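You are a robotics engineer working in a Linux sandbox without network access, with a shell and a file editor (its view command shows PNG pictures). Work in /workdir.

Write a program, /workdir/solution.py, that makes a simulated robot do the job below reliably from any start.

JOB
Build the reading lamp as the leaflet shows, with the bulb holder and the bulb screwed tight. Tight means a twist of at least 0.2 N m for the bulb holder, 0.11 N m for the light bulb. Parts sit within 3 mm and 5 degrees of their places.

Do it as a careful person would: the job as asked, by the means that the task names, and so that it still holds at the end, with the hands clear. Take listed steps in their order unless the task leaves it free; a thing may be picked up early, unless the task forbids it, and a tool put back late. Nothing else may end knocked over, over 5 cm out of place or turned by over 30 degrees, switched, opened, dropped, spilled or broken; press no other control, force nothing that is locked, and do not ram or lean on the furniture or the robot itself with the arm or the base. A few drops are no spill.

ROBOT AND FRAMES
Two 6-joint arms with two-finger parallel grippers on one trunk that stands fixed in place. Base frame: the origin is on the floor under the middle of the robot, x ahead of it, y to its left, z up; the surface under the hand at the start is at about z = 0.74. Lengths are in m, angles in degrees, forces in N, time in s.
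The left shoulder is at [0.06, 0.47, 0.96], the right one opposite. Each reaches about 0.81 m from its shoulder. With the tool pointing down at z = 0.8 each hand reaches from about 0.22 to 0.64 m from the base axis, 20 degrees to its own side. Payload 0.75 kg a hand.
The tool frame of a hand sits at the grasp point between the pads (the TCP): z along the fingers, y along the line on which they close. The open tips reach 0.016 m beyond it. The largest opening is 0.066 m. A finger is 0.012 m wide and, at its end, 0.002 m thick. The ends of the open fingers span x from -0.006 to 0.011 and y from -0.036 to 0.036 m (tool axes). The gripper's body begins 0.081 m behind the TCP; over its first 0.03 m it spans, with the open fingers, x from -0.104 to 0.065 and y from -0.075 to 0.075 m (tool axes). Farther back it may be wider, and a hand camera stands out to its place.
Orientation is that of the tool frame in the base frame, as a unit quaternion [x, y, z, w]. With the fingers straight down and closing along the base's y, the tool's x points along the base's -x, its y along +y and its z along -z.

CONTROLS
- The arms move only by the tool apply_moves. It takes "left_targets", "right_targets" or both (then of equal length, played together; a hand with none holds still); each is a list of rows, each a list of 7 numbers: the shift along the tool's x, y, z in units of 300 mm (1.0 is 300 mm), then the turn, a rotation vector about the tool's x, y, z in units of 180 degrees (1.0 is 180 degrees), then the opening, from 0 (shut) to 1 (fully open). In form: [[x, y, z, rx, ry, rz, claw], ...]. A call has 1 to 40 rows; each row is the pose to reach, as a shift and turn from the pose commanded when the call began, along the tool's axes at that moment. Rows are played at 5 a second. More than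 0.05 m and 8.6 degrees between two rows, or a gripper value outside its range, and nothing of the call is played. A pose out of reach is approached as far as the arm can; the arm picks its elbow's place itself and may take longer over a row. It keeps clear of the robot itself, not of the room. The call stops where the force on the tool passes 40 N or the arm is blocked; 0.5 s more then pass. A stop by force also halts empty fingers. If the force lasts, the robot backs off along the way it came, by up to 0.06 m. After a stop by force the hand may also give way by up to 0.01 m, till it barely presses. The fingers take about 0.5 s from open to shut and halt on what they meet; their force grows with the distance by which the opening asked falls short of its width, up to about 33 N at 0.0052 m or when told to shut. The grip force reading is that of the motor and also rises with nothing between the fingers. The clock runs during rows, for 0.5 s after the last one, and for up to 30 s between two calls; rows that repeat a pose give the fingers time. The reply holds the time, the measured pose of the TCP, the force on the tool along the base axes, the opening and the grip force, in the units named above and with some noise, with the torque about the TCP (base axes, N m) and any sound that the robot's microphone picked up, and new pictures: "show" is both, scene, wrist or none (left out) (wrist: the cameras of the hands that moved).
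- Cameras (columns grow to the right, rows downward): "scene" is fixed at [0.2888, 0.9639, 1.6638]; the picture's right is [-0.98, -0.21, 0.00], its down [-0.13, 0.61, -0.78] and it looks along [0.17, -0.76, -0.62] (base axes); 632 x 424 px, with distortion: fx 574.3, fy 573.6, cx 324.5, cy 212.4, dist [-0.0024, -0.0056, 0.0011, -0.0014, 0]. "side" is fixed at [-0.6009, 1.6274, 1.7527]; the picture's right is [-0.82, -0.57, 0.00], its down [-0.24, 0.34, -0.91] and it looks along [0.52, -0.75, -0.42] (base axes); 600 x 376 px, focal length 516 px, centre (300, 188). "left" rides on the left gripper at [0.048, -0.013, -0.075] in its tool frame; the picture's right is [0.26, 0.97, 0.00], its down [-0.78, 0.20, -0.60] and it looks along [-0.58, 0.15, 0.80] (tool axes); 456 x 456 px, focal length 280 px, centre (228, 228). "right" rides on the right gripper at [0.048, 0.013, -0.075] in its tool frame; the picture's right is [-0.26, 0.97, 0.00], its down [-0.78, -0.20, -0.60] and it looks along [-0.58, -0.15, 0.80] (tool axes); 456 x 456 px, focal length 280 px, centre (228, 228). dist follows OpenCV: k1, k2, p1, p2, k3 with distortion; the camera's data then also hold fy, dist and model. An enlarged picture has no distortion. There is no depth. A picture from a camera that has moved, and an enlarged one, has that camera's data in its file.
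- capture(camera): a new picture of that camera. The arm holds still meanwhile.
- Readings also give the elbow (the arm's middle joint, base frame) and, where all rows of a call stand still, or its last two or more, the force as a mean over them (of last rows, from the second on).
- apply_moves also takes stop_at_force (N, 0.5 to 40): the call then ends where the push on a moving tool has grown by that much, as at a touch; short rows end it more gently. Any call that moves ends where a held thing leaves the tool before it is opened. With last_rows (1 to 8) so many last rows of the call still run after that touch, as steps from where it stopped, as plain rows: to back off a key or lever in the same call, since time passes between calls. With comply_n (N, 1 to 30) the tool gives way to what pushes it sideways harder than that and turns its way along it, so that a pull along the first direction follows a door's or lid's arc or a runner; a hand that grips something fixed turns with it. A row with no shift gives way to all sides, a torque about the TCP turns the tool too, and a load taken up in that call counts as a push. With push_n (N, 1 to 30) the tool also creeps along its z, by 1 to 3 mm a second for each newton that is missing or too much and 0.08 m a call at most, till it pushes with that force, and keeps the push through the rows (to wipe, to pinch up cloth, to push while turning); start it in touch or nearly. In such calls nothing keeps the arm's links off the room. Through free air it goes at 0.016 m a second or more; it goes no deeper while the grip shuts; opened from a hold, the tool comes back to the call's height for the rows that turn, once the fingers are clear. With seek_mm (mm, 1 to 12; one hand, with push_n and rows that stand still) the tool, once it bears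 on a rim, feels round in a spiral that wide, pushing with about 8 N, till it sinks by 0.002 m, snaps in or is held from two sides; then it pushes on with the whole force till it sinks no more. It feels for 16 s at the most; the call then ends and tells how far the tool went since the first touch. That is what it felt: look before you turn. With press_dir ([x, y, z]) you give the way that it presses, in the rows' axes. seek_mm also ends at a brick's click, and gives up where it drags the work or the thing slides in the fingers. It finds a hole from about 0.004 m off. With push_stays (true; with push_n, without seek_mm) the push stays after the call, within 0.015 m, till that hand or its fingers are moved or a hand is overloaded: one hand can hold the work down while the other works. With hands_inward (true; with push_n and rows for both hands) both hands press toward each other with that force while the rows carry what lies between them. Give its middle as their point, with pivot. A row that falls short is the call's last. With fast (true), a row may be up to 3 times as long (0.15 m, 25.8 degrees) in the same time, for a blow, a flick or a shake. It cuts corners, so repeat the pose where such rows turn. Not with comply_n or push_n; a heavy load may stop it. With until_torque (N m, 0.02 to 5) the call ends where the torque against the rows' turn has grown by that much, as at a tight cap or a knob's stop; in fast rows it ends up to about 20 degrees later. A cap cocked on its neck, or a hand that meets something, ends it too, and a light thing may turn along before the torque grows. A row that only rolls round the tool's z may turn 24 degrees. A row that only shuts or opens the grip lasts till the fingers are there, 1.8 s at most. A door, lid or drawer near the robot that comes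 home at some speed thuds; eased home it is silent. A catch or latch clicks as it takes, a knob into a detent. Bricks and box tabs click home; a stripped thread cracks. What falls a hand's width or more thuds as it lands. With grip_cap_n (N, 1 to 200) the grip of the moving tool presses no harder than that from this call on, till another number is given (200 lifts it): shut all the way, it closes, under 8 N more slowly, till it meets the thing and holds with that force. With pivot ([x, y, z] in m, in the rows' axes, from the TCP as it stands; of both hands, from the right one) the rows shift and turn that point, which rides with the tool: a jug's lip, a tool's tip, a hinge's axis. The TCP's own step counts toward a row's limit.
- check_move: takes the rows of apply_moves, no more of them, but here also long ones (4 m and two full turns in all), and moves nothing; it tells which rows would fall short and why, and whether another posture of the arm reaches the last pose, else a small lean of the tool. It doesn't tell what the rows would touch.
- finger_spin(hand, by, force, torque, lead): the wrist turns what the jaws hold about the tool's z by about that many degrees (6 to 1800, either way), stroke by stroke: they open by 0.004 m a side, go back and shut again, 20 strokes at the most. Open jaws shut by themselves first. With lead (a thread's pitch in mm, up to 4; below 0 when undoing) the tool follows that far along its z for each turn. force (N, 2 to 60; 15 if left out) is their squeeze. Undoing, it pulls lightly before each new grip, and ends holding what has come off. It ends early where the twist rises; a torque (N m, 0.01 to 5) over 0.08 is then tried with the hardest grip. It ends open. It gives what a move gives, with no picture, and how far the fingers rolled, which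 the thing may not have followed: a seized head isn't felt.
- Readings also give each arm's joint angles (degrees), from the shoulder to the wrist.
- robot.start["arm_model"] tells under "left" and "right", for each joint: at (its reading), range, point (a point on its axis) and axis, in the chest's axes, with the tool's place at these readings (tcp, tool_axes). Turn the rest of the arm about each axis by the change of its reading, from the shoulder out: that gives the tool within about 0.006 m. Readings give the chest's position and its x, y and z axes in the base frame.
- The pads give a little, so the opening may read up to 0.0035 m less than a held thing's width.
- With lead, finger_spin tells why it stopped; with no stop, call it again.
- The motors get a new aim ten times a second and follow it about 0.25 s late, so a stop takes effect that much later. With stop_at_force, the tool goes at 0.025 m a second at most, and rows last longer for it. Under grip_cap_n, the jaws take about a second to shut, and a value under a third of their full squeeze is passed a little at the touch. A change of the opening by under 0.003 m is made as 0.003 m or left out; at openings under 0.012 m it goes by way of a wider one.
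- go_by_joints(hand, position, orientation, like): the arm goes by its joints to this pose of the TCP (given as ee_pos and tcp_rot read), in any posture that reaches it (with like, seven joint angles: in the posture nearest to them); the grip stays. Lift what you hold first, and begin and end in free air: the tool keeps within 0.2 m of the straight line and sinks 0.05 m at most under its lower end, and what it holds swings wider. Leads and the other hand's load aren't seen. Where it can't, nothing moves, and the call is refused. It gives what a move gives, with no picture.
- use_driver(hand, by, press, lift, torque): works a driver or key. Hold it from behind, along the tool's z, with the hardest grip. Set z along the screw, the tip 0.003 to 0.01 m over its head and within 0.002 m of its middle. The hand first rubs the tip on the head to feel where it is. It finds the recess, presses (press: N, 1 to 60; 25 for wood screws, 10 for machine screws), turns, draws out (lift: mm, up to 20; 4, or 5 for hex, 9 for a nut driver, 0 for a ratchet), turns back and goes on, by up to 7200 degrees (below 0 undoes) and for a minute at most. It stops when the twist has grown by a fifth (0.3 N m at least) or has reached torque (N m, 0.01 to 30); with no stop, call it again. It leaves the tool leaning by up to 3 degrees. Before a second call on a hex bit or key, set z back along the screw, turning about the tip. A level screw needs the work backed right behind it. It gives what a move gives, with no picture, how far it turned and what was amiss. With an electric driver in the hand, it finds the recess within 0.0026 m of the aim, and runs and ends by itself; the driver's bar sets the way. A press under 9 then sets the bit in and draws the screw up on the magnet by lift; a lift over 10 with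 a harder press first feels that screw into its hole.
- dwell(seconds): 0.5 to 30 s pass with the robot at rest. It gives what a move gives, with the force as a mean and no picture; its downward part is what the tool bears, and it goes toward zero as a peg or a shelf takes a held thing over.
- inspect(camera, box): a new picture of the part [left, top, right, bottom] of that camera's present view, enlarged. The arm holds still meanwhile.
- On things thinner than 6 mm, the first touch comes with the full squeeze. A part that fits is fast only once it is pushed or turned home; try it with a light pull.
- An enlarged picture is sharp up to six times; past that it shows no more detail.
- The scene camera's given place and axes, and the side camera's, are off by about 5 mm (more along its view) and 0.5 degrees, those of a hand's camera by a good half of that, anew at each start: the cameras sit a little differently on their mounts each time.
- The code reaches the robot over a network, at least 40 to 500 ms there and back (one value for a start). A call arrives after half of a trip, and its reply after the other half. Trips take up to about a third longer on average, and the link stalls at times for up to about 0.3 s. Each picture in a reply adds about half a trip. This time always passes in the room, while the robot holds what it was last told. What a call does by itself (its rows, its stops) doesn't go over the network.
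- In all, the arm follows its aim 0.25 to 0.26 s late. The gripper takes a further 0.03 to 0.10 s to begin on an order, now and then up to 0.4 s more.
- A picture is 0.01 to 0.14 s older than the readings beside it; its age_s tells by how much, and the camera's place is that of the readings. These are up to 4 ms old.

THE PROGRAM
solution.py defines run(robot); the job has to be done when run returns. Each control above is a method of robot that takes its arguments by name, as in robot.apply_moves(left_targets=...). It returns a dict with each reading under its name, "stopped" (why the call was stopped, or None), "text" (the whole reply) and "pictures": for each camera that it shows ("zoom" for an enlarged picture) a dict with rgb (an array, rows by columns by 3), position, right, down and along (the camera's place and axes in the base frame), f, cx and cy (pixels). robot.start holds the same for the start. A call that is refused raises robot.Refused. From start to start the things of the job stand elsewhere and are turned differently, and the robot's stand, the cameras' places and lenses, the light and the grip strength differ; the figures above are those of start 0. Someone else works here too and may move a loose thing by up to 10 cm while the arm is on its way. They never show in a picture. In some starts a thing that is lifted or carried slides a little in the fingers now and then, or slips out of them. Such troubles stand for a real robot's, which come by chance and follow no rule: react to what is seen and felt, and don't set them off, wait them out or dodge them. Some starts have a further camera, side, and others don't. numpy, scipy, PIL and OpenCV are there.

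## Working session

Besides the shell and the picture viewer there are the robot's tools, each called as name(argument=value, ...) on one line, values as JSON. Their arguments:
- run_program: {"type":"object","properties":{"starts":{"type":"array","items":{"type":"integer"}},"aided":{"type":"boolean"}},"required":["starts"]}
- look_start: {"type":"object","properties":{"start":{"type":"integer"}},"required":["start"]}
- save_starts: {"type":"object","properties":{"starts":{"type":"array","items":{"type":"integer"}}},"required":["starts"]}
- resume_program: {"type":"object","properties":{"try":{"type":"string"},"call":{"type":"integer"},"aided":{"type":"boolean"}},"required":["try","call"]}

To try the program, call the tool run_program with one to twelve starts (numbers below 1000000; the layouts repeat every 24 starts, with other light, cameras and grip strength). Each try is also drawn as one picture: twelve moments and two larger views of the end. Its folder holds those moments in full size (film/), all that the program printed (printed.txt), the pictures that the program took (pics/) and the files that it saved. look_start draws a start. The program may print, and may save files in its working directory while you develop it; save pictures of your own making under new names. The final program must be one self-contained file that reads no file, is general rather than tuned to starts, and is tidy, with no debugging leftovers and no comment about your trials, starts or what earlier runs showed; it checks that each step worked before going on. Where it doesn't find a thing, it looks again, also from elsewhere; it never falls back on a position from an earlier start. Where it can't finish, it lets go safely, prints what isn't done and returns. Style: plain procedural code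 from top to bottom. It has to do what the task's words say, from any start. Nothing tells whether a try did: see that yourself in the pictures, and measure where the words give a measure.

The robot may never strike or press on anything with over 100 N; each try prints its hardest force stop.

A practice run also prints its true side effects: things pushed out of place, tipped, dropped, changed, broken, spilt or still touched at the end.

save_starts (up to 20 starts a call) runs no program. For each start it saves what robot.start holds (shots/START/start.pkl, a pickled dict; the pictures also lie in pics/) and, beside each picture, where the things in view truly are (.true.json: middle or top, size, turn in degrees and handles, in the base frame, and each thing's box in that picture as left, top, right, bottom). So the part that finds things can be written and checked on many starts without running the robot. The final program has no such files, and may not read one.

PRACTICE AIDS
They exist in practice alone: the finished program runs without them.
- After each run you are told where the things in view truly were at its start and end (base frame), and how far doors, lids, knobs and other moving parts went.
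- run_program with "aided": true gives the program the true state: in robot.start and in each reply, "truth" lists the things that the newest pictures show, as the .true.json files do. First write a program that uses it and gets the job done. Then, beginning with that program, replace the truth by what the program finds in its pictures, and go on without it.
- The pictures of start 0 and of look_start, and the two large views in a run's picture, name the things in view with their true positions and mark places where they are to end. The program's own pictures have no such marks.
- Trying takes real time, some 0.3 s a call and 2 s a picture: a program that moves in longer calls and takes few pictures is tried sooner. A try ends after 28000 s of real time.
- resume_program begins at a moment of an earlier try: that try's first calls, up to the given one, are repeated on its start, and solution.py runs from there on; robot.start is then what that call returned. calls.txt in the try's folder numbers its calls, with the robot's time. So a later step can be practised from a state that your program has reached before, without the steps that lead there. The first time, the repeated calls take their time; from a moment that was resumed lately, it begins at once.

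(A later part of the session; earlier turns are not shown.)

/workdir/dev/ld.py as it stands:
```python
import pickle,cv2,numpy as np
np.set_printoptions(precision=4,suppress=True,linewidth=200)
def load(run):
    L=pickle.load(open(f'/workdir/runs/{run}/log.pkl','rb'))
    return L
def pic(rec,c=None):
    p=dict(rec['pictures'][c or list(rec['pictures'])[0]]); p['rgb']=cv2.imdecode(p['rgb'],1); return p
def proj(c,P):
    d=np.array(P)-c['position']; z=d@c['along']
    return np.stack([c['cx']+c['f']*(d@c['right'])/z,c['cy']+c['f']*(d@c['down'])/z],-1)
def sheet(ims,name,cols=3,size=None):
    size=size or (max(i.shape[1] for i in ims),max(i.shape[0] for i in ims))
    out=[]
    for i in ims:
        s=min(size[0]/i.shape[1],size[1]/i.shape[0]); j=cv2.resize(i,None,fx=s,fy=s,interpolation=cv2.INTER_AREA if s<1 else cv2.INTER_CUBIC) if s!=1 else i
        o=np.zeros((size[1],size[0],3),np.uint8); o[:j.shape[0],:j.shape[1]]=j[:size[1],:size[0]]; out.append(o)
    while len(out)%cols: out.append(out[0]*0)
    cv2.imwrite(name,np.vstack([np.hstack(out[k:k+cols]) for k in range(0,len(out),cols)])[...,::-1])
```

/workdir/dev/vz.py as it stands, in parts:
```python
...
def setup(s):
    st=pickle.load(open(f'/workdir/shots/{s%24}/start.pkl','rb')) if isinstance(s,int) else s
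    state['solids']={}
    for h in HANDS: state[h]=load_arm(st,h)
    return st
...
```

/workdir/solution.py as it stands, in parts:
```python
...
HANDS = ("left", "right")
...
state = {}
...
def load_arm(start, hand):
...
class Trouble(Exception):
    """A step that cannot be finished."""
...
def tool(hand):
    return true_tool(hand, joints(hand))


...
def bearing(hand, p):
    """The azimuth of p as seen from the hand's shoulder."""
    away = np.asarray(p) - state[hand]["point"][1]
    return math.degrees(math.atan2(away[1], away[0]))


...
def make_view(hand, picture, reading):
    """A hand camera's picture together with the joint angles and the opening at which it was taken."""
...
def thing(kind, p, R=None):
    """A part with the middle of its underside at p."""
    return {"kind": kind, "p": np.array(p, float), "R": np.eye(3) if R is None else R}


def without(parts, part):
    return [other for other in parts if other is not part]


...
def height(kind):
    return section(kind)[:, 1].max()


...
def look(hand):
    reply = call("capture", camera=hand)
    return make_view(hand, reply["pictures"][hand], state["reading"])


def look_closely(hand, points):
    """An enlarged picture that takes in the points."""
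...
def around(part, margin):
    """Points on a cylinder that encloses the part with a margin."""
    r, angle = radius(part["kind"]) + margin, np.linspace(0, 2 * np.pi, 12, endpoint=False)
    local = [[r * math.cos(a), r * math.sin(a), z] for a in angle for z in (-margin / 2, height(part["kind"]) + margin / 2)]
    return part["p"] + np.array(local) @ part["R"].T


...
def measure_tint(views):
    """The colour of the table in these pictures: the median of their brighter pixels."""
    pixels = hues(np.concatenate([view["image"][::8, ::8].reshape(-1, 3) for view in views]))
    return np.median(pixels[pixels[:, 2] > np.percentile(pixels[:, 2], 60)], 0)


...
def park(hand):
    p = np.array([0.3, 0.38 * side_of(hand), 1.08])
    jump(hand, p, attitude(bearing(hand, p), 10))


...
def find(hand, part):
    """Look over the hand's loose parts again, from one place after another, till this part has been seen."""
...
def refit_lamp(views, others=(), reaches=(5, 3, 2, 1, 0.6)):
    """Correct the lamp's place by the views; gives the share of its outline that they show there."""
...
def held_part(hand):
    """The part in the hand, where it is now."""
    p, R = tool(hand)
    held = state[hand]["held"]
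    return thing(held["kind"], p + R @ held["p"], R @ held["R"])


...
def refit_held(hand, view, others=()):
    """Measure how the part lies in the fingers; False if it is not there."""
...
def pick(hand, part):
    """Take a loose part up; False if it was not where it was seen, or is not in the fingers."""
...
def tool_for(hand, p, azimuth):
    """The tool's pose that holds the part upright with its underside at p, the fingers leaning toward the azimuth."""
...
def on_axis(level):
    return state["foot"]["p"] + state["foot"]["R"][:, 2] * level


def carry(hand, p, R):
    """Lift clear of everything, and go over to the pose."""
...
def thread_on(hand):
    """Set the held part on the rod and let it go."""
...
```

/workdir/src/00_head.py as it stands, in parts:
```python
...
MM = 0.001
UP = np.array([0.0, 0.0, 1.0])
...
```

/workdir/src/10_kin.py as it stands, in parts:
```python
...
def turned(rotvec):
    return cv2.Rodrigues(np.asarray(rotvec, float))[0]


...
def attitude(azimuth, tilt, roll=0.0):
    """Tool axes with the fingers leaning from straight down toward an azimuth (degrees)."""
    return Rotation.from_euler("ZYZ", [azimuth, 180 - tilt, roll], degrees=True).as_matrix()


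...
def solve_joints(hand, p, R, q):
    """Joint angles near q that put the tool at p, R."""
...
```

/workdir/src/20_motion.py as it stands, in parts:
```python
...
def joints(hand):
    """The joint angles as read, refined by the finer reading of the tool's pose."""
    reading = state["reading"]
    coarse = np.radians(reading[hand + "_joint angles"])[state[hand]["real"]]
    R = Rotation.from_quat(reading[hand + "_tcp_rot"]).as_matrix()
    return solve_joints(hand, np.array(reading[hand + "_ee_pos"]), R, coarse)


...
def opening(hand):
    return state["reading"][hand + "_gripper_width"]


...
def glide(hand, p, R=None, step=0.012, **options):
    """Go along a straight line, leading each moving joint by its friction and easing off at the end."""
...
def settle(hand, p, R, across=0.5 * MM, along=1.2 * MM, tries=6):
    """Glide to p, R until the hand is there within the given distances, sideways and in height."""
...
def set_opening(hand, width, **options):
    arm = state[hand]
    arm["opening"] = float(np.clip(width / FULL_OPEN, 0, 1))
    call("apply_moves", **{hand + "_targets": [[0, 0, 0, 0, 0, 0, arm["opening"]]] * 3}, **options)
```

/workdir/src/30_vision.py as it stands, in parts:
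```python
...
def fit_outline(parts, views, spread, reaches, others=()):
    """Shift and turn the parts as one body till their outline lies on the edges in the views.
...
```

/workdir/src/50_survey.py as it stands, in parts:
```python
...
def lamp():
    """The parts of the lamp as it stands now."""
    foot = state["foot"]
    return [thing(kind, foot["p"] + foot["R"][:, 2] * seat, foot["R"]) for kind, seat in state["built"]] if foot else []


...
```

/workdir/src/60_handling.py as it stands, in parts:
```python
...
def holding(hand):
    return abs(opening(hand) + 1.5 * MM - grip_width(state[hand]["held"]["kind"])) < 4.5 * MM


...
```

```bash
cd /workdir; cat > dev/hooks.py <<'E'

# ======== development hooks (not part of the final program)
import pickle,time,traceback,copy,base64
np.set_printoptions(precision=4,suppress=True,linewidth=200)
LOG=[]; BASE=[0]
_call=call
def note(*a):
    print('  #%d'%(len(LOG)-1+BASE[0]),*[(np.round(x,4) if isinstance(x,(np.ndarray,float,np.floating)) else x) for x in a])
def _rec(name,r,args):
    rec={k:v for k,v in state['reading'].items() if k not in('arm_model','pictures') and ' times; ' not in k}
    rec['tag']=name; rec['n']=len(LOG)+BASE[0]; rec['args']={k:v for k,v in args.items() if 'targets' not in k}
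    rec['errors']={h:state[h]['errors'].copy() for h in HANDS if h in state}
    rec['pictures']={c:{k:(cv2.imencode('.png',np.ascontiguousarray(v))[1] if k=='rgb' else v) for k,v in p.items()} for c,p in r.get('pictures',{}).items()}
    LOG.append(rec)
def _snap():
    if LOG: LOG[-1]['state']=copy.deepcopy({k:v for k,v in state.items() if k not in('robot','reading','solids','sightings')})
def call(name,**a):
    _snap()
    r=_call(name,**a); _rec(name,r,a)
    if r['stopped']: note('[stopped]',name,r['stopped'])
    return r
def dump(): _snap(); pickle.dump(LOG,open('log.pkl','wb'))
TN={'brass collar':'collar','cherry ball':'ball','brass ring':'ring','marble drum':'drum','cherry cone':'cone','brass dish':'dish','bulb holder':'holder','light bulb':'bulb','opal sleeve':'sleeve','lamp shade':'shade','lamp foot':'rod'}
def truth(kind): return [t for t in state['reading'].get('truth',[]) if TN.get(t['name'])==kind]
def tell(*kinds,camera='scene'):
    call('capture',camera=camera)
    for k in kinds:
        for t in truth(k): note('TRUE',{a:b for a,b in t.items() if a not in('size','box')})
def show(h,tag=''):
    S=state['reading']; note(tag,'t',S['t'],h,'p',np.round(tool(h)[0],4),'F',S[h+'_wrist_force'],'M',S[h+'_moment'],'w',S[h+'_gripper_width'],'g',S[h+'_grip_force'],'q',S[h+'_joint angles'])
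def extra(r):
    return ' | '.join(l for l in r['text'].split('\n') if not l.startswith(('left_','right_','chest','t:','left joints','right joints')))
def dev_begin(robot):
    state.update(robot=robot,reading={k:v for k,v in robot.start.items() if k!='pictures'},solids={},sightings=[])
    if 'SAVED' in globals():
        s=pickle.loads(base64.b64decode(SAVED)); BASE[0]=s.pop('n'); state.update(s)
    else:
        for h in HANDS: state[h]=load_arm(robot.start,h)
    _rec('start',robot.start,{}); LOG[0]['start']={k:v for k,v in robot.start.items()}
E
cat > dev/mk.sh <<'E'
#!/bin/bash
# mk.sh exp.py [run call] : library + hooks + experiment (+ saved state for resume_program)
cd /workdir; cat src/[0-8]*.py dev/hooks.py dev/$1 > solution.py
if [ -n "$2" ]; then python3 - "$2" "$3" >> solution.py <<'P'
import sys,pickle,base64
L=pickle.load(open(f'/workdir/runs/{sys.argv[1]}/log.pkl','rb')); n=int(sys.argv[2])
s=dict([r for r in L if r['n']==n][0]['state']); s['n']=n
print('SAVED=%r'%base64.b64encode(pickle.dumps(s)))
P
fi
python3 -m py_compile solution.py
E
cd dev; cat > t16.py <<'E'
from vz import *
L=load('013_start1'); setup(L[0]['start'])
fin=L[-1]['state']
for h in HANDS:
    state[h]['errors']=L[292]['errors'][h]
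    V=[make_view(h,pic(r),r) for r in L[:36] if r['tag']=='capture' and r['args']['camera']==h]
    state[h]['tint']=measure_tint(V)
s={h:state[h] for h in HANDS}
s['foot']=thing('rod',[0.3023,-0.0824,0.739],fin['foot']['R']); s['built']=fin['built'][:-1]; s['loose']=[thing('dish',[.4563,-.332,.746])]+fin['loose']
print(s['built'],[(p['kind'],p['p']) for p in s['loose']])
L[292]['state']=s
pickle.dump(L,open('/workdir/runs/013_start1/log.pkl','wb'))
E
python3 t16.py
cat > e10.py <<'E'
def take(h,kind):
    part=[p for p in state['loose'] if p['kind']==kind][0]
    for _ in range(3):
        find(h,part)
        if pick(h,part): break
    else: raise Trouble('no pick')
    state['loose']=without(state['loose'],part)
def run(robot):
    dev_begin(robot); h='right'
    try:
        park(h)
        take(h,'dish'); thread_on(h); tell('dish','rod')
        take(h,'holder'); show(h); tell('holder')
        azimuth=bearing(h,state['foot']['p']); tip=height('rod')
        carry(h,*tool_for(h,on_axis(tip+.03),azimuth)); show(h)
        v=look(h); refit_held(h,v); note('lamp',refit_lamp([v],[held_part(h)]),state['foot']['p'])
        look_closely(h,np.vstack([around(held_part(h),.005),on_axis(tip-.03)])); tell('holder','rod')
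    except Trouble as e: print('TROUBLE',e)
    finally: dump()
E
./mk.sh e10.py 013_start1 292
```

```text
[('rod', 0), ('slab', 0), ('collar', np.float64(0.03)), ('ball', np.float64(0.041999999999999996)), ('ring', np.float64(0.078)), ('drum', np.float64(0.088)), ('ring', np.float64(0.11199999999999999)), ('cone', np.float64(0.12199999999999998))] [('dish', array([ 0.4563, -0.332 ,  0.746 ])), ('bulb', array([ 0.4707, -0.4327,  0.75  ])), ('holder', array([ 0.5359, -0.4299,  0.746 ])), ('shade', array([ 0.6521, -0.3753,  0.746 ])), ('sleeve', array([ 0.5368, -0.33  ,  0.746 ]))]
```

resume_program(try="013_start1", call=292, aided=true)

```text
start 1: the program ran to its end; ended at 732 s after 50 calls; force stops 0; side effects: lamp holder is still touched; picture: runs/014_start1/film.png
truly, at the start (base frame, m): lamp foot middle [0.549, -0.116, 0.823], turned -97.0 degrees; brass collar middle [0.548, 0.183, 0.752], turned -7.0 degrees; cherry ball middle [0.658, 0.261, 0.764], turned -7.0 degrees; brass ring middle [0.449, 0.195, 0.751], turned -7.0 degrees; marble drum middle [0.647, 0.171, 0.758], turned -7.0 degrees; brass ring middle [0.559, 0.273, 0.751], turned -7.0 degrees; cherry cone middle [0.46, 0.285, 0.76], turned -7.0 degrees; brass dish middle [0.458, -0.332, 0.753], turned 2.0 degrees; opal sleeve middle [0.538, -0.328, 0.794], turned 2.0 degrees; lamp shade middle [0.653, -0.374, 0.775], turned 2.0 degrees; bulb holder middle [0.537, -0.429, 0.763], turned 2.0 degrees; light bulb middle [0.472, -0.431, 0.779], turned 2.0 degrees; grey shade tray middle [0.575, -0.377, 0.752], turned -88.0 degrees
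truly, at the end (base frame, m): lamp foot middle [0.305, -0.081, 0.823], turned -70.0 degrees; brass collar middle [0.305, -0.08, 0.776], turned -43.0 degrees; cherry ball middle [0.305, -0.08, 0.8], turned -54.0 degrees; brass ring middle [0.306, -0.081, 0.823], turned -41.0 degrees; marble drum middle [0.306, -0.081, 0.84], turned -55.0 degrees; brass ring middle [0.306, -0.081, 0.858], turned -54.0 degrees; cherry cone middle [0.306, -0.081, 0.877], turned -53.0 degrees; brass dish middle [0.457, -0.333, 0.753], turned 3.0 degrees; opal sleeve middle [0.538, -0.328, 0.794], turned 2.0 degrees; lamp shade middle [0.653, -0.374, 0.775], turned 2.0 degrees; bulb holder middle [0.308, -0.079, 0.944], turned 55.0 degrees; light bulb middle [0.472, -0.431, 0.779], turned 2.0 degrees; divider middle [0.385, 0.543, 0.784], turned -90.0 degrees; brass finial middle [0.275, 0.53, 0.754], turned 0.0 degrees; divider middle [0.385, 0.591, 0.784], turned -90.0 degrees; brass finial middle [0.275, 0.58, 0.754], turned 0.0 degrees
  #297 refit dish 0.6254 0.5036 [ 0.4566 -0.3318  0.7468] [0.0003 0.0002 0.0008]
  #299 refit dish 0.5865 0.5275 [ 0.4565 -0.3318  0.7472] [-0.0002 -0.      0.0004]
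  #307 held dish 0.4232 [ 0.0002  0.0004 -0.0003] tilt [-0.031  -0.2249] in tool [0.0069 0.0002 0.0208] 0.0578
  #308 [stopped] apply_moves stopped in row 5 (right hand): the held thing left the tool; the commanded pose is now the measured one
  #310 held dish 0.0851 [ 0.0003 -0.0015  0.0003] tilt [2.5921 1.9208] in tool [ 0.0078 -0.0009  0.02  ] 0.0
  #310 lamp 0.7239 [ 0.3027 -0.0797  0.7413]
  #312 held dish 0.0518 [ 0.0014 -0.0006 -0.0011] tilt [ 2.0527 -0.7101] in tool [ 0.0081 -0.0025  0.0211] 0.0
  #312 lamp 0.6021 [ 0.3024 -0.0803  0.7432] [-0.0707 -0.2286]
  #314 above [-0.      0.0001  0.0039]
  #315 on [-0.0017  0.0027  0.0053] [-1.3, 2.4, 3.3]
  #317 down 0.002 [-0.0019  0.0026  0.0022] [0.9, 8.1, 3.1]
  #322 lamp 0.3572 [ 0.3027 -0.0804  0.7412]
  #323 TRUE {'name': 'brass dish', 'centre': [0.457, -0.333, 0.753], 'yaw': 3.0, 'tilt': 0, 'foot_top_z': [0.746, 0.76]}
  #323 TRUE {'name': 'lamp foot', 'centre': [0.305, -0.081, 0.823], 'yaw': -70.0, 'tilt': 0, 'foot_top_z': [0.74, 0.907]}
  #327 refit holder 0.2895 0.8061 [ 0.5362 -0.4295  0.7473] [0.0002 0.0004 0.0013]
  #329 refit holder 0.4307 0.5548 [ 0.5362 -0.4291  0.748 ] [0.     0.0004 0.0007]
  #336 held holder 0.7194 [ 0.0009 -0.0003 -0.0007] tilt [-0.2065  0.815 ] in tool [-0.0005 -0.0006  0.0328] 0.0251
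  #336  t 723.5 right p [ 0.5369 -0.4292  0.8088] F [10.7, 1.1, -1.2] M [0.06, 0.28, -0.03] w 0.0251 g 24.2 q [4.3, 36.2, 0.0, 86.1, 1.5, 57.5, 1.0]
  #337 TRUE {'name': 'bulb holder', 'centre': [0.538, -0.429, 0.792], 'yaw': 2.0, 'tilt': 0, 'foot_top_z': [0.775, 0.809]}
  #339  t 730.2 right p [ 0.3074 -0.0808  0.9634] F [8.5, 12.2, -0.2] M [0.18, -0.18, -0.02] w 0.0251 g 23.8 q [56.4, 22.3, 0.0, 78.1, 2.9, 80.0, -0.2]
  #340 held holder 0.6461 [-0.0015 -0.0004 -0.0003] tilt [0.8827 0.2171] in tool [0.0006 0.0004 0.0331] 0.0251
  #340 lamp 0.4225 [ 0.3032 -0.081   0.7408]
  #342 TRUE {'name': 'bulb holder', 'centre': [0.308, -0.079, 0.944], 'yaw': 55.0, 'tilt': 1, 'foot_top_z': [0.927, 0.961]}
  #342 TRUE {'name': 'lamp foot', 'centre': [0.305, -0.081, 0.823], 'yaw': -70.0, 'tilt': 0, 'foot_top_z': [0.74, 0.907]}
```

```bash
cd /workdir/dev
cat > e11.py <<'E'
def run(robot):
    dev_begin(robot); h='right'
    try:
        for i in range(8):
            glide(h,tool(h)[0]+UP*.012); show(h)
            v=look_closely(h,around(held_part(h),.012)); refit_held(h,v)
            note([(t['centre'],t['tilt']) for t in truth('dish')])
            if not holding(h): break
    except Trouble as e: print('TROUBLE',e)
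    finally: dump()
E
./mk.sh e11.py 014_start1 307
```

```text
(no output)
```

resume_program(try="014_start1", call=307, aided=true)

```text
start 1: the program ran to its end; ended at 696 s after 16 calls; force stops 0; side effects: lamp dish is still touched; picture: runs/015_start1/film.png
truly, at the start (base frame, m): lamp foot middle [0.549, -0.116, 0.823], turned -97.0 degrees; brass collar middle [0.548, 0.183, 0.752], turned -7.0 degrees; cherry ball middle [0.658, 0.261, 0.764], turned -7.0 degrees; brass ring middle [0.449, 0.195, 0.751], turned -7.0 degrees; marble drum middle [0.647, 0.171, 0.758], turned -7.0 degrees; brass ring middle [0.559, 0.273, 0.751], turned -7.0 degrees; cherry cone middle [0.46, 0.285, 0.76], turned -7.0 degrees; brass dish middle [0.458, -0.332, 0.753], turned 2.0 degrees; opal sleeve middle [0.538, -0.328, 0.794], turned 2.0 degrees; lamp shade middle [0.653, -0.374, 0.775], turned 2.0 degrees; bulb holder middle [0.537, -0.429, 0.763], turned 2.0 degrees; light bulb middle [0.472, -0.431, 0.779], turned 2.0 degrees; grey shade tray middle [0.575, -0.377, 0.752], turned -88.0 degrees
truly, at the end (base frame, m): lamp foot middle [0.305, -0.08, 0.823], turned -70.0 degrees; brass collar middle [0.305, -0.08, 0.776], turned -43.0 degrees; cherry ball middle [0.305, -0.08, 0.8], turned -53.0 degrees; brass ring middle [0.305, -0.081, 0.823], turned -38.0 degrees; marble drum middle [0.305, -0.081, 0.84], turned -51.0 degrees; brass ring middle [0.305, -0.081, 0.858], turned -51.0 degrees; cherry cone middle [0.305, -0.08, 0.877], turned -49.0 degrees; brass dish middle [0.448, -0.336, 0.869], turned 2.0 degrees; opal sleeve middle [0.538, -0.328, 0.794], turned 2.0 degrees; lamp shade middle [0.653, -0.374, 0.775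], turned 2.0 degrees; bulb holder middle [0.537, -0.429, 0.763], turned 2.0 degrees; light bulb middle [0.472, -0.431, 0.779], turned 2.0 degrees; grey shade tray middle [0.575, -0.377, 0.752], turned -88.0 degrees; divider middle [0.385, 0.543, 0.784], turned -90.0 degrees; brass finial middle [0.275, 0.53, 0.754], turned 0.0 degrees; divider middle [0.385, 0.591, 0.784], turned -90.0 degrees
  #308  t 676.8 right p [ 0.4528 -0.3326  0.8082] F [-1.4, 0.5, -3.5] M [0.06, -0.24, 0.06] w 0.0578 g 23.9 q [18.6, 18.3, 0.0, 124.1, 2.7, 13.0, 0.1]
  #309 held dish 0.4151 [-0.0001 -0.0002  0.0001] tilt [ 0.4083 -0.1765] in tool [0.007  0.     0.0206] 0.0578
  #309 [([0.456, -0.332, 0.793], 0)]
  #310  t 679.3 right p [ 0.4527 -0.3327  0.82  ] F [3.5, 2.4, -0.8] M [-0.09, 0.27, 0.08] w 0.0578 g 23.9 q [18.5, 16.4, 0.0, 123.9, 2.7, 15.1, 0.1]
  #311 held dish 0.4514 [ 0.0002 -0.0003 -0.0002] tilt [ 0.3531 -0.2382] in tool [ 0.007  -0.0003  0.0209] 0.0578
  #311 [([0.456, -0.332, 0.804], 0)]
  #312  t 681.8 right p [ 0.4513 -0.3336  0.8312] F [-1.2, -0.2, -2.3] M [-0.01, -0.09, 0.04] w 0.0578 g 24.1 q [18.6, 14.5, 0.0, 123.7, 2.3, 17.3, 0.6]
  #313 held dish 0.4432 [-0.0002  0.0008  0.0003] tilt [ 0.5404 -0.1596] in tool [0.0069 0.0006 0.0206] 0.0578
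  #313 [([0.455, -0.332, 0.816], 1)]
  #314  t 684.4 right p [ 0.4492 -0.3346  0.8411] F [-3.2, -0.5, -2.3] M [0.0, -0.08, 0.04] w 0.0578 g 23.9 q [18.5, 12.8, 0.0, 123.4, 1.9, 19.9, 1.1]
  #315 held dish 0.4294 [ 0.0002 -0.0006  0.0003] tilt [0.936  0.1217] in tool [ 0.0067 -0.      0.0204] 0.0578
  #315 [([0.453, -0.334, 0.826], 1)]
  #316  t 687.0 right p [ 0.4483 -0.3361  0.8516] F [0.3, -0.5, -3.9] M [0.08, -0.11, -0.04] w 0.0578 g 24.5 q [18.4, 11.2, 0.0, 123.0, 1.9, 22.2, 1.0]
  #317 held dish 0.4473 [-0.      0.0001 -0.0002] tilt [1.2785 0.2826] in tool [0.0068 0.     0.0205] 0.0578
  #317 [([0.451, -0.335, 0.836], 1)]
  #318  t 689.6 right p [ 0.4468 -0.337   0.8621] F [-2.6, -2.4, -3.3] M [0.11, -0.15, -0.03] w 0.0578 g 24.0 q [18.4, 9.6, 0.0, 122.5, 1.7, 24.6, 1.1]
  #319 held dish 0.4571 [ 0.0002  0.0001 -0.0001] tilt [1.5425 0.4694] in tool [0.0066 0.0001 0.0208] 0.0578
  #319 [([0.45, -0.336, 0.847], 2)]
  #320  t 692.4 right p [ 0.4455 -0.3375  0.8738] F [0.8, 0.5, -1.8] M [0.05, -0.06, -0.01] w 0.0578 g 23.8 q [18.5, 7.9, 0.0, 122.0, 1.4, 26.9, 1.6]
  #321 held dish 0.4685 [-0.0001 -0.0008  0.    ] tilt [1.5505 0.788 ] in tool [ 0.0069 -0.0006  0.0206] 0.0578
  #321 [([0.449, -0.337, 0.858], 2)]
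  #322  t 694.9 right p [ 0.4447 -0.3373  0.884 ] F [0.3, 1.7, -3.1] M [0.02, -0.22, -0.02] w 0.0578 g 24.2 q [18.5, 6.6, 0.0, 121.2, 1.2, 29.4, 1.9]
  #323 held dish 0.4732 [-0.0004  0.0006  0.    ] tilt [1.9817 0.6517] in tool [0.0071 0.0001 0.0205] 0.0578
  #323 [([0.448, -0.336, 0.869], 2)]
```

```bash
cd /workdir/dev
cat > e12.py <<'E'
def take(h,kind):
    part=[p for p in state['loose'] if p['kind']==kind][0]
    for _ in range(3):
        find(h,part)
        if pick(h,part): break
    else: raise Trouble('no pick')
    state['loose']=without(state['loose'],part)
def run(robot):
    dev_begin(robot); h='right'
    try:
        thread_on(h); tell('dish','rod')
        take(h,'holder'); show(h); tell('holder')
        azimuth=bearing(h,state['foot']['p']); tip=height('rod')
        carry(h,*tool_for(h,on_axis(tip+.05)+attitude(azimuth,90)[:,2]*-.04,azimuth)); show(h)
        v=look(h); refit_held(h,v); note('lamp',refit_lamp([v],[held_part(h)]),state['foot']['p'])
        glide(h,*tool_for(h,on_axis(tip+.03),azimuth))
        look_closely(h,np.vstack([around(held_part(h),.005),on_axis(tip-.03)])); tell('holder','rod')
    except Trouble as e: print('TROUBLE',e)
    finally: dump()
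E
./mk.sh e12.py 015_start1 323
```

```text
(no output)
```

resume_program(try="015_start1", call=323, aided=true)

```text
start 1: the program ran to its end; ended at 755 s after 36 calls; force stops 0; side effects: lamp holder is still touched; picture: runs/016_start1/film.png
truly, at the start (base frame, m): lamp foot middle [0.549, -0.116, 0.823], turned -97.0 degrees; brass collar middle [0.548, 0.183, 0.752], turned -7.0 degrees; cherry ball middle [0.658, 0.261, 0.764], turned -7.0 degrees; brass ring middle [0.449, 0.195, 0.751], turned -7.0 degrees; marble drum middle [0.647, 0.171, 0.758], turned -7.0 degrees; brass ring middle [0.559, 0.273, 0.751], turned -7.0 degrees; cherry cone middle [0.46, 0.285, 0.76], turned -7.0 degrees; brass dish middle [0.458, -0.332, 0.753], turned 2.0 degrees; opal sleeve middle [0.538, -0.328, 0.794], turned 2.0 degrees; lamp shade middle [0.653, -0.374, 0.775], turned 2.0 degrees; bulb holder middle [0.537, -0.429, 0.763], turned 2.0 degrees; light bulb middle [0.472, -0.431, 0.779], turned 2.0 degrees; grey shade tray middle [0.575, -0.377, 0.752], turned -88.0 degrees
truly, at the end (base frame, m): lamp foot middle [0.305, -0.08, 0.823], turned -70.0 degrees; brass collar middle [0.305, -0.08, 0.776], turned -43.0 degrees; cherry ball middle [0.305, -0.08, 0.8], turned -53.0 degrees; brass ring middle [0.305, -0.081, 0.823], turned -38.0 degrees; marble drum middle [0.305, -0.081, 0.84], turned -51.0 degrees; cherry cone middle [0.305, -0.08, 0.877], turned -49.0 degrees; brass dish middle [0.305, -0.08, 0.898], turned 42.0 degrees; opal sleeve middle [0.538, -0.328, 0.794], turned 2.0 degrees; lamp shade middle [0.653, -0.374, 0.775], turned 2.0 degrees; bulb holder middle [0.306, -0.08, 0.951], turned 51.0 degrees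; divider middle [0.385, 0.543, 0.784], turned -90.0 degrees; brass finial middle [0.275, 0.53, 0.754], turned 0.0 degrees; divider middle [0.385, 0.591, 0.784], turned -90.0 degrees; brass finial middle [0.275, 0.58, 0.754], turned 0.0 degrees; spindle middle [0.495, 0.54, 0.796], turned 0.0 degrees; divider middle [0.385, 0.639, 0.784], turned -90.0 degrees
  #326 held dish 0.5514 [-0.0011  0.0003 -0.    ] tilt [1.0866 1.2897] in tool [0.0074 0.0012 0.0204] 0.0578
  #326 lamp 0.7561 [ 0.3026 -0.0799  0.741 ]
  #328 held dish 0.4351 [ 0.0005 -0.0005  0.0003] tilt [ 0.578  -0.1505] in tool [0.0074 0.0005 0.0201] 0.0578
  #328 lamp 0.4064 [ 0.3023 -0.0804  0.7419] [ 0.2537 -0.0477]
  #330 above [-0.0002  0.0003  0.004 ]
  #331 on [ 0.0002 -0.0001  0.0034] [-1.5, -2.9, 3.0]
  #333 down 0.002 [ 0.0002 -0.0003  0.0004] [-1.8, -1.9, -1.9]
  #338 lamp 0.6251 [ 0.3021 -0.0811  0.7437]
  #339 TRUE {'name': 'brass dish', 'centre': [0.305, -0.08, 0.898], 'yaw': 42.0, 'tilt': 0, 'foot_top_z': [0.891, 0.905]}
  #339 TRUE {'name': 'lamp foot', 'centre': [0.305, -0.08, 0.823], 'yaw': -70.0, 'tilt': 0, 'foot_top_z': [0.74, 0.907]}
  #343 refit holder 0.3615 0.7914 [ 0.5358 -0.4294  0.7473] [-0.0002  0.0005  0.0013]
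  #345 refit holder 0.5557 0.6373 [ 0.5356 -0.4292  0.7479] [-0.0001  0.0002  0.0006]
  #352 held holder 0.7072 [ 0.0006 -0.0005 -0.0009] tilt [0.3146 0.7868] in tool [-0.0006 -0.0004  0.0333] 0.0251
  #352  t 743.6 right p [ 0.5349 -0.43    0.8095] F [4.3, 0.1, -1.4] M [0.07, 0.3, -0.02] w 0.0251 g 24.3 q [4.2, 35.9, 0.0, 86.5, 1.6, 57.6, 1.0]
  #353 TRUE {'name': 'bulb holder', 'centre': [0.537, -0.43, 0.792], 'yaw': 2.0, 'tilt': 0, 'foot_top_z': [0.775, 0.809]}
  #355  t 750.5 right p [ 0.2853 -0.1154  0.9872] F [7.0, 8.9, 0.0] M [0.18, -0.18, -0.02] w 0.0248 g 23.7 q [56.6, 13.4, 0.0, 86.8, 2.5, 80.2, 0.1]
  #356 held holder 0.659 [-0.0026  0.0004 -0.0002] tilt [1.0559 0.2209] in tool [0.0004 0.002  0.0336] 0.0248
  #356 lamp 0.6046 [ 0.3026 -0.0813  0.7416]
  #359 TRUE {'name': 'bulb holder', 'centre': [0.306, -0.08, 0.951], 'yaw': 51.0, 'tilt': 1, 'foot_top_z': [0.934, 0.968]}
  #359 TRUE {'name': 'lamp foot', 'centre': [0.305, -0.08, 0.823], 'yaw': -70.0, 'tilt': 0, 'foot_top_z': [0.74, 0.907]}
```

```bash
cd /workdir/dev; cat > sh.py <<'E'
# sh.py run n1 n2 ... : sheet of the pictures of these calls
from ld import *
import sys
L={r['n']:r for r in load(sys.argv[1])}
ns=[int(x) for x in sys.argv[2:]]
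ims=[np.clip(pic(L[n])['rgb']*1.3,0,255).astype(np.uint8) for n in ns]
for i,n in zip(ims,ns): cv2.putText(i,str(n),(5,25),0,.8,(255,0,0),2)
sheet(ims,'a.png',cols=min(len(ns),3),size=(420,420))
E
python3 sh.py 016_start1 352 356 358
```

```text
(no output)
```

View /workdir/dev/a.png

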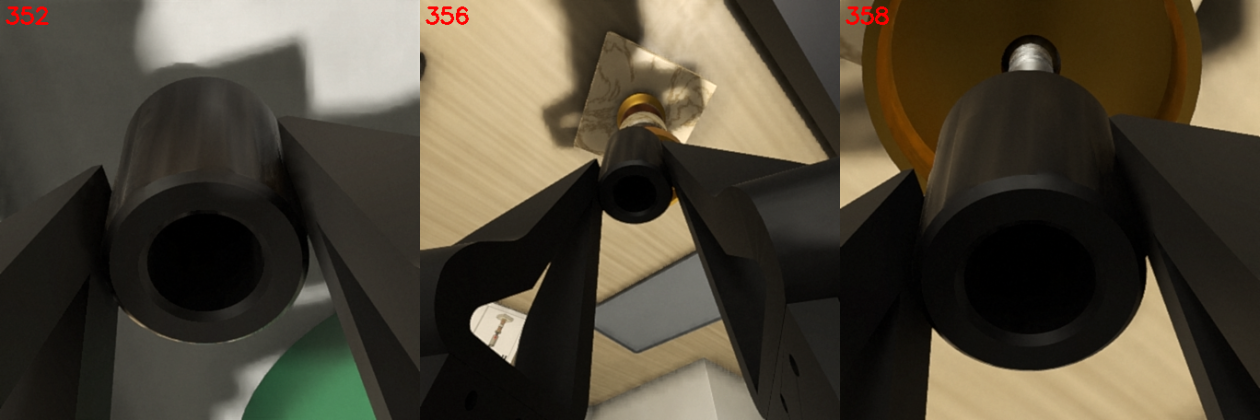

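```bash
cd /workdir/dev; cat > e13.py <<'E'
def run(robot):
    dev_begin(robot); h='right'
    try:
        azimuth=bearing(h,state['foot']['p']); tip=height('rod')
        v=look_closely(h,np.vstack([around(held_part(h),.005),on_axis(tip-.03),around(lamp()[-1],.002)])); refit_held(h,v)
        note('lamp',refit_lamp([v],[held_part(h)],(3,2,1,.6)),state['foot']['p'],on_axis(tip))
        settle(h,*tool_for(h,on_axis(tip+.003),azimuth)); show(h); tell('holder')
        for d in (.003,.008,.014):
            glide(h,*tool_for(h,on_axis(tip-d),azimuth),step=.003); show(h); note(held_part(h)['p']-on_axis(tip)); tell('holder')
        look_closely(h,around(held_part(h),.02))
        for i in range(3):
            r=call('finger_spin',hand=h,by=180,force=20,lead=1.0); note(extra(r)); show(h); tell('holder','rod')
        look_closely(h,around(held_part(h),.02))
    except Trouble as e: print('TROUBLE',e)
    finally: dump()
E
./mk.sh e13.py 016_start1 359
```

```text
(no output)
```

resume_program(try="016_start1", call=359, aided=true)

```text
start 1: the program ran to its end; ended at 827 s after 17 calls; force stops 0; side effects: lamp dish is still touched; lamp holder is still touched; picture: runs/017_start1/film.png
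truly, at the start (base frame, m): lamp foot middle [0.549, -0.116, 0.823], turned -97.0 degrees; brass collar middle [0.548, 0.183, 0.752], turned -7.0 degrees; cherry ball middle [0.658, 0.261, 0.764], turned -7.0 degrees; brass ring middle [0.449, 0.195, 0.751], turned -7.0 degrees; marble drum middle [0.647, 0.171, 0.758], turned -7.0 degrees; brass ring middle [0.559, 0.273, 0.751], turned -7.0 degrees; cherry cone middle [0.46, 0.285, 0.76], turned -7.0 degrees; brass dish middle [0.458, -0.332, 0.753], turned 2.0 degrees; opal sleeve middle [0.538, -0.328, 0.794], turned 2.0 degrees; lamp shade middle [0.653, -0.374, 0.775], turned 2.0 degrees; bulb holder middle [0.537, -0.429, 0.763], turned 2.0 degrees; light bulb middle [0.472, -0.431, 0.779], turned 2.0 degrees; grey shade tray middle [0.575, -0.377, 0.752], turned -88.0 degrees
truly, at the end (base frame, m): lamp foot middle [0.305, -0.08, 0.823], turned -70.0 degrees; brass collar middle [0.305, -0.08, 0.776], turned -43.0 degrees; cherry ball middle [0.305, -0.08, 0.8], turned -53.0 degrees; brass ring middle [0.305, -0.081, 0.823], turned -38.0 degrees; marble drum middle [0.305, -0.081, 0.84], turned -51.0 degrees; brass ring middle [0.305, -0.081, 0.858], turned -51.0 degrees; cherry cone middle [0.305, -0.081, 0.877], turned -48.0 degrees; brass dish middle [0.303, -0.082, 0.899], turned 41.0 degrees; opal sleeve middle [0.538, -0.328, 0.794], turned 2.0 degrees; lamp shade middle [0.653, -0.374, 0.775], turned 2.0 degrees; bulb holder middle [0.305, -0.08, 0.916], turned -125.0 degrees; light bulb middle [0.472, -0.431, 0.779], turned 2.0 degrees; divider middle [0.385, 0.543, 0.784], turned -90.0 degrees; brass finial middle [0.275, 0.53, 0.754], turned 0.0 degrees; divider middle [0.385, 0.591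, 0.784], turned -90.0 degrees; brass finial middle [0.275, 0.58, 0.754], turned 0.0 degrees
: 56.0, 'tilt': 1, 'foot_top_z': [0.907, 0.942]}
  #363  t 760.9 right p [ 0.3031 -0.0831  0.9398] F [0.8, 1.4, -0.9] M [-0.16, 0.12, 0.05] w 0.0251 g 24.0 q [56.7, 22.0, 0.0, 83.2, 2.9, 74.5, 0.0]
  #363 [-0.0005 -0.0008 -0.0025]
  #364 TRUE {'name': 'bulb holder', 'centre': [0.305, -0.081, 0.92], 'yaw': 55.0, 'tilt': 1, 'foot_top_z': [0.903, 0.937]}
  #365  t 763.7 right p [ 0.3033 -0.0823  0.9369] F [4.2, 7.0, 6.4] M [-0.34, 0.13, -0.05] w 0.0251 g 24.1 q [56.8, 22.1, 0.0, 83.5, 2.7, 73.9, -0.2]
  #365 [-0.0002 -0.0001 -0.0054]
  #366 TRUE {'name': 'bulb holder', 'centre': [0.305, -0.08, 0.917], 'yaw': 55.0, 'tilt': 0, 'foot_top_z': [0.9, 0.934]}
  #367  t 766.8 right p [ 0.3033 -0.0823  0.9368] F [1.4, 2.2, 11.8] M [-0.24, 0.15, -0.01] w 0.0251 g 24.7 q [56.7, 21.9, 0.0, 84.0, 3.1, 73.2, -0.2]
  #367 [-0.0002  0.0002 -0.0055]
  #368 TRUE {'name': 'bulb holder', 'centre': [0.305, -0.08, 0.917], 'yaw': 55.0, 'tilt': 0, 'foot_top_z': [0.9, 0.934]}
  #370 fingers rolled: 180.0 | strokes: 3
  #370  t 813.1 right p [ 0.3052 -0.0793  0.9255] F [-0.8, -2.1, -0.7] M [0.13, -0.06, -0.01] w 0.0658 g 0.0 q [56.4, 23.2, 0.0, 84.1, 3.9, 71.8, 118.3]
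  #371 TRUE {'name': 'bulb holder', 'centre': [0.305, -0.08, 0.916], 'yaw': -124.0, 'tilt': 0, 'foot_top_z': [0.899, 0.933]}
  #371 TRUE {'name': 'lamp foot', 'centre': [0.305, -0.08, 0.823], 'yaw': -70.0, 'tilt': 0, 'foot_top_z': [0.74, 0.907]}
  #372 [stopped] finger_spin the jaws are shut, and hold nothing
  #372 fingers rolled: 0.0 | strokes: 0 | stopped: the jaws are shut, and hold nothing
  #372  t 823.1 right p [ 0.3085 -0.0789  0.9253] F [4.9, 4.1, 1.1] M [0.02, -0.23, 0.01] w 0.0384 g 17.7 q [56.1, 23.2, 0.0, 84.1, 3.7, 71.2, 118.1]
  #373 TRUE {'name': 'bulb holder', 'centre': [0.305, -0.08, 0.916], 'yaw': -124.0, 'tilt': 0, 'foot_top_z': [0.899, 0.933]}
  #373 TRUE {'name': 'lamp foot', 'centre': [0.305, -0.08, 0.824], 'yaw': -70.0, 'tilt': 0, 'foot_top_z': [0.74, 0.907]}
  #374 [stopped] finger_spin the jaws are shut, and hold nothing
  #374 fingers rolled: 0.0 | strokes: 0 | stopped: the jaws are shut, and hold nothing
  #374  t 826.0 right p [ 0.3087 -0.0789  0.9252] F [4.9, 5.2, 1.5] M [-0.03, -0.2, 0.07] w 0.0382 g 24.2 q [56.1, 23.2, 0.0, 84.1, 3.7, 71.1, 118.1]
  #375 TRUE {'name': 'bulb holder', 'centre': [0.305, -0.08, 0.916], 'yaw': -125.0, 'tilt': 0, 'foot_top_z': [0.899, 0.933]}
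  #375 TRUE {'name': 'lamp foot', 'centre': [0.305, -0.08, 0.823], 'yaw': -70.0, 'tilt': 0, 'foot_top_z': [0.74, 0.907]}
```

```bash
cd /workdir; cat runs/017_start1/printed.txt | cut -c1-400
```

```text
  #360 held holder 0.6797 [ 0.0017 -0.0009  0.0004] tilt [-0.4181  0.6518] in tool [0.0003 0.0001 0.0332] 0.0251
  #360 lamp 0.5863 [ 0.3023 -0.0808  0.7421] [ 0.3029 -0.0819  0.9091]
  #361  t 758.2 right p [ 0.3035 -0.082   0.9448] F [1.6, 2.5, -1.6] M [-0.01, -0.01, -0.02] w 0.0251 g 24.4 q [56.8, 21.9, 0.0, 82.3, 2.8, 75.4, -0.3]
  #362 TRUE {'name': 'bulb holder', 'centre': [0.305, -0.08, 0.925], 'yaw': 56.0, 'tilt': 1, 'foot_top_z': [0.907, 0.942]}
  #363  t 760.9 right p [ 0.3031 -0.0831  0.9398] F [0.8, 1.4, -0.9] M [-0.16, 0.12, 0.05] w 0.0251 g 24.0 q [56.7, 22.0, 0.0, 83.2, 2.9, 74.5, 0.0]
  #363 [-0.0005 -0.0008 -0.0025]
  #364 TRUE {'name': 'bulb holder', 'centre': [0.305, -0.081, 0.92], 'yaw': 55.0, 'tilt': 1, 'foot_top_z': [0.903, 0.937]}
  #365  t 763.7 right p [ 0.3033 -0.0823  0.9369] F [4.2, 7.0, 6.4] M [-0.34, 0.13, -0.05] w 0.0251 g 24.1 q [56.8, 22.1, 0.0, 83.5, 2.7, 73.9, -0.2]
  #365 [-0.0002 -0.0001 -0.0054]
  #366 TRUE {'name': 'bulb holder', 'centre': [0.305, -0.08, 0.917], 'yaw': 55.0, 'tilt': 0, 'foot_top_z': [0.9, 0.934]}
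  #367  t 766.8 right p [ 0.3033 -0.0823  0.9368] F [1.4, 2.2, 11.8] M [-0.24, 0.15, -0.01] w 0.0251 g 24.7 q [56.7, 21.9, 0.0, 84.0, 3.1, 73.2, -0.2]
  #367 [-0.0002  0.0002 -0.0055]
  #368 TRUE {'name': 'bulb holder', 'centre': [0.305, -0.08, 0.917], 'yaw': 55.0, 'tilt': 0, 'foot_top_z': [0.9, 0.934]}
  #370 fingers rolled: 180.0 | strokes: 3
  #370  t 813.1 right p [ 0.3052 -0.0793  0.9255] F [-0.8, -2.1, -0.7] M [0.13, -0.06, -0.01] w 0.0658 g 0.0 q [56.4, 23.2, 0.0, 84.1, 3.9, 71.8, 118.3]
  #371 TRUE {'name': 'bulb holder', 'centre': [0.305, -0.08, 0.916], 'yaw': -124.0, 'tilt': 0, 'foot_top_z': [0.899, 0.933]}
  #371 TRUE {'name': 'lamp foot', 'centre': [0.305, -0.08, 0.823], 'yaw': -70.0, 'tilt': 0, 'foot_top_z': [0.74, 0.907]}
  #372 [stopped] finger_spin the jaws are shut, and hold nothing
  #372 fingers rolled: 0.0 | strokes: 0 | stopped: the jaws are shut, and hold nothing
  #372  t 823.1 right p [ 0.3085 -0.0789  0.9253] F [4.9, 4.1, 1.1] M [0.02, -0.23, 0.01] w 0.0384 g 17.7 q [56.1, 23.2, 0.0, 84.1, 3.7, 71.2, 118.1]
  #373 TRUE {'name': 'bulb holder', 'centre': [0.305, -0.08, 0.916], 'yaw': -124.0, 'tilt': 0, 'foot_top_z': [0.899, 0.933]}
  #373 TRUE {'name': 'lamp foot', 'centre': [0.305, -0.08, 0.824], 'yaw': -70.0, 'tilt': 0, 'foot_top_z': [0.74, 0.907]}
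  #374 [stopped] finger_spin the jaws are shut, and hold nothing
  #374 fingers rolled: 0.0 | strokes: 0 | stopped: the jaws are shut, and hold nothing
  #374  t 826.0 right p [ 0.3087 -0.0789  0.9252] F [4.9, 5.2, 1.5] M [-0.03, -0.2, 0.07] w 0.0382 g 24.2 q [56.1, 23.2, 0.0, 84.1, 3.7, 71.1, 118.1]
  #375 TRUE {'name': 'bulb holder', 'centre': [0.305, -0.08, 0.916], 'yaw': -125.0, 'tilt': 0, 'foot_top_z': [0.899, 0.933]}
  #375 TRUE {'name': 'lamp foot', 'centre': [0.305, -0.08, 0.823], 'yaw': -70.0, 'tilt': 0, 'foot_top_z': [0.74, 0.907]}
```

```bash
cd /workdir/dev; cat > e14.py <<'E'
def roll(hand, degrees, step=20, **options):
    arm=state[hand]; count=math.ceil(abs(degrees)/step)
    rows=[[0,0,0,0,0,degrees*(i+1)/count/180,arm['opening']] for i in range(count)]
    r=call('apply_moves',**{hand+'_targets':rows+rows[-1:]*2},**options)
    arm['command']=arm['command'][0],arm['command'][1]@turned(UP*math.radians(degrees))
    return r
def tq(h):
    S=state['reading']; q=joints(h); cq=solve_joints(h,*state[h]['command'],q)
    note('roll',round(np.degrees(q[5]),1),'lag',np.degrees(cq-q).round(2),'Mz',S[h+'_moment'],'F',S[h+'_wrist_force'],'w',opening(h),'p',tool(h)[0],S.get('sound'))
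def tt():
    call('capture',camera='scene')
    note('   ',[(k,t['centre'],t['yaw']) for k in('holder','rod','dish') for t in truth(k)])
def run(robot):
    dev_begin(robot); h='right'
    try:
        glide(h,tool(h)[0]-UP*.002); tq(h)
        roll(h,120); tq(h); tt()
        for i in range(6):
            set_opening(h,.036); roll(h,-120); roll(h,-120); tq(h)
            holder=thing('holder',on_axis(.159-i*.001))
            v=look_closely(h,around(holder,.02))
            (holder,),share=fit_outline([holder],[v],[3*MM,3*MM,2*MM,1e-3,1e-3,1e-5],np.array([4,2.5,1.5,1,.6])*MM,lamp())
            note('fit',share,holder['p'])
            R=tool(h)[1]; R=turned(np.cross(R[:,2],-UP))@R
            settle(h,np.r_[holder['p'][:2],.9365-i*.001],R); tq(h)
            set_opening(h,0); tq(h)
            for k in range(4 if i>2 else 2):
                roll(h,60 if i>2 else 120); tq(h)
                if abs(state['reading'][h+'_moment'][2])>.15: break
            tt()
            if abs(state['reading'][h+'_moment'][2])>.15: break
    except Trouble as e: print('TROUBLE',e)
    finally: dump()
E
./mk.sh e14.py 017_start1 368
```

```text
(no output)
```

resume_program(try="017_start1", call=368, aided=true)

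```text
start 1: the program ran to its end; ended at 886 s after 69 calls; force stops 0; side effects: lamp holder is still touched; picture: runs/018_start1/film.png
truly, at the start (base frame, m): lamp foot middle [0.549, -0.116, 0.823], turned -97.0 degrees; brass collar middle [0.548, 0.183, 0.752], turned -7.0 degrees; cherry ball middle [0.658, 0.261, 0.764], turned -7.0 degrees; brass ring middle [0.449, 0.195, 0.751], turned -7.0 degrees; marble drum middle [0.647, 0.171, 0.758], turned -7.0 degrees; brass ring middle [0.559, 0.273, 0.751], turned -7.0 degrees; cherry cone middle [0.46, 0.285, 0.76], turned -7.0 degrees; brass dish middle [0.458, -0.332, 0.753], turned 2.0 degrees; opal sleeve middle [0.538, -0.328, 0.794], turned 2.0 degrees; lamp shade middle [0.653, -0.374, 0.775], turned 2.0 degrees; bulb holder middle [0.537, -0.429, 0.763], turned 2.0 degrees; light bulb middle [0.472, -0.431, 0.779], turned 2.0 degrees; grey shade tray middle [0.575, -0.377, 0.752], turned -88.0 degrees
truly, at the end (base frame, m): lamp foot middle [0.304, -0.085, 0.823], turned -97.0 degrees; brass collar middle [0.303, -0.084, 0.776], turned -70.0 degrees; cherry ball middle [0.303, -0.084, 0.8], turned -80.0 degrees; brass ring middle [0.304, -0.084, 0.823], turned -65.0 degrees; marble drum middle [0.304, -0.084, 0.84], turned -78.0 degrees; brass ring middle [0.304, -0.084, 0.858], turned -78.0 degrees; cherry cone middle [0.304, -0.084, 0.877], turned -76.0 degrees; brass dish middle [0.304, -0.084, 0.898], turned 16.0 degrees; opal sleeve middle [0.538, -0.328, 0.794], turned 2.0 degrees; lamp shade middle [0.653, -0.374, 0.775], turned 2.0 degrees; bulb holder middle [0.304, -0.085, 0.912], turned 15.0 degrees; light bulb middle [0.472, -0.431, 0.779],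 turned 2.0 degrees; divider middle [0.385, 0.543, 0.784], turned -90.0 degrees; brass finial middle [0.275, 0.53, 0.754], turned 0.0 degrees; divider middle [0.385, 0.591, 0.784], turned -90.0 degrees; brass finial middle [0.275, 0.58, 0.754], turned 0.0 degrees
5 roll 120.6 lag [ 0.29 -1.42 -0.48  0.18 -0.33  0.7 ] Mz [-0.07, -0.1, 0.09] F [0.6, -3.0, 0.8] w 0.0246 p [ 0.3041 -0.0866  0.9322] None
  #416     [('holder', [0.305, -0.085, 0.913], 71.0), ('rod', [0.305, -0.085, 0.824], -77.0), ('dish', [0.305, -0.085, 0.898], 36.0)]
  #419 roll -118.6 lag [ 0.05 -1.4  -0.3   0.01 -0.16 -0.07] Mz [0.06, -0.05, 0.01] F [-1.5, -2.0, -1.8] w 0.0356 p [ 0.3028 -0.084   0.9333] None
  #420 fit 0.1971 [ 0.3023 -0.0842  0.8968]
  #421 roll -118.6 lag [ 0.03 -1.19 -0.42 -0.07  0.12  0.06] Mz [-0.28, 0.14, 0.02] F [1.6, 3.0, 1.5] w 0.0356 p [ 0.3023 -0.0842  0.9333] None
  #422 roll -118.6 lag [ 0.02 -1.14 -0.48  0.15 -0.01 -0.01] Mz [0.38, 0.04, -0.01] F [-0.9, -3.9, -0.4] w 0.0246 p [ 0.3025 -0.0852  0.9334] None
  #423 roll -58.9 lag [ 0.14 -1.08 -0.68  0.05  0.23  0.3 ] Mz [0.09, 0.12, 0.0] F [1.3, 0.1, 0.6] w 0.0246 p [ 0.3029 -0.0856  0.9329] None
  #424 roll 1.1 lag [ 0.2  -1.16 -0.58  0.27  0.05  0.26] Mz [0.21, 0.13, 0.05] F [-0.8, -5.8, 0.3] w 0.0246 p [ 0.3039 -0.0864  0.9328] None
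  #425 roll 60.9 lag [ 0.28 -1.15 -0.64  0.31  0.11  0.43] Mz [0.11, 0.2, -0.01] F [2.7, -0.2, 0.3] w 0.0246 p [ 0.3045 -0.0869  0.9325] None
  #426 roll 121.2 lag [ 0.32 -1.24 -0.53  0.18 -0.34  0.18] Mz [0.27, 0.05, 0.01] F [-1.7, -5.4, 0.0] w 0.0246 p [ 0.3038 -0.0877  0.9324] None
  #427     [('holder', [0.305, -0.086, 0.912], -168.0), ('rod', [0.305, -0.086, 0.824], -77.0), ('dish', [0.305, -0.085, 0.898], 36.0)]
  #430 roll -118.4 lag [ 0.04 -1.14 -0.42  0.19  0.08 -0.23] Mz [0.0, 0.11, -0.05] F [1.4, -0.4, -0.9] w 0.0356 p [ 0.3031 -0.0848  0.9337] None
  #431 fit 0.2126 [ 0.3025 -0.0842  0.8965]
  #432 roll -118.4 lag [ 0.01 -1.27 -0.25 -0.01 -0.08  0.02] Mz [0.25, -0.12, -0.03] F [0.2, -0.8, -2.3] w 0.0356 p [ 0.3027 -0.0841  0.9326] None
  #433 roll -118.4 lag [ 0.06 -1.06 -0.57  0.05 -0.06  0.05] Mz [0.01, 0.12, 0.0] F [3.7, 4.2, 1.7] w 0.0245 p [ 0.3024 -0.0856  0.9326] None
  #434 roll -58.7 lag [ 0.16 -1.1  -0.6   0.05 -0.07  0.29] Mz [0.1, 0.19, 0.01] F [1.0, -0.6, -0.3] w 0.0245 p [ 0.303  -0.0862  0.9322] None
  #435 roll 1.3 lag [ 0.13 -1.12 -0.59  0.32 -0.13  0.29] Mz [0.15, 0.2, 0.09] F [0.2, -3.2, 0.9] w 0.0245 p [ 0.3034 -0.0867  0.932 ] None
  #436 roll 60.3 lag [ 0.05 -1.15 -0.63  0.11 -0.03  1.29] Mz [-0.08, 0.19, 0.35] F [-0.8, -2.5, -0.2] w 0.0245 p [ 0.3024 -0.0859  0.9316] None
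  #437     [('holder', [0.304, -0.085, 0.912], 15.0), ('rod', [0.304, -0.085, 0.823], -97.0), ('dish', [0.304, -0.084, 0.898], 16.0)]
```

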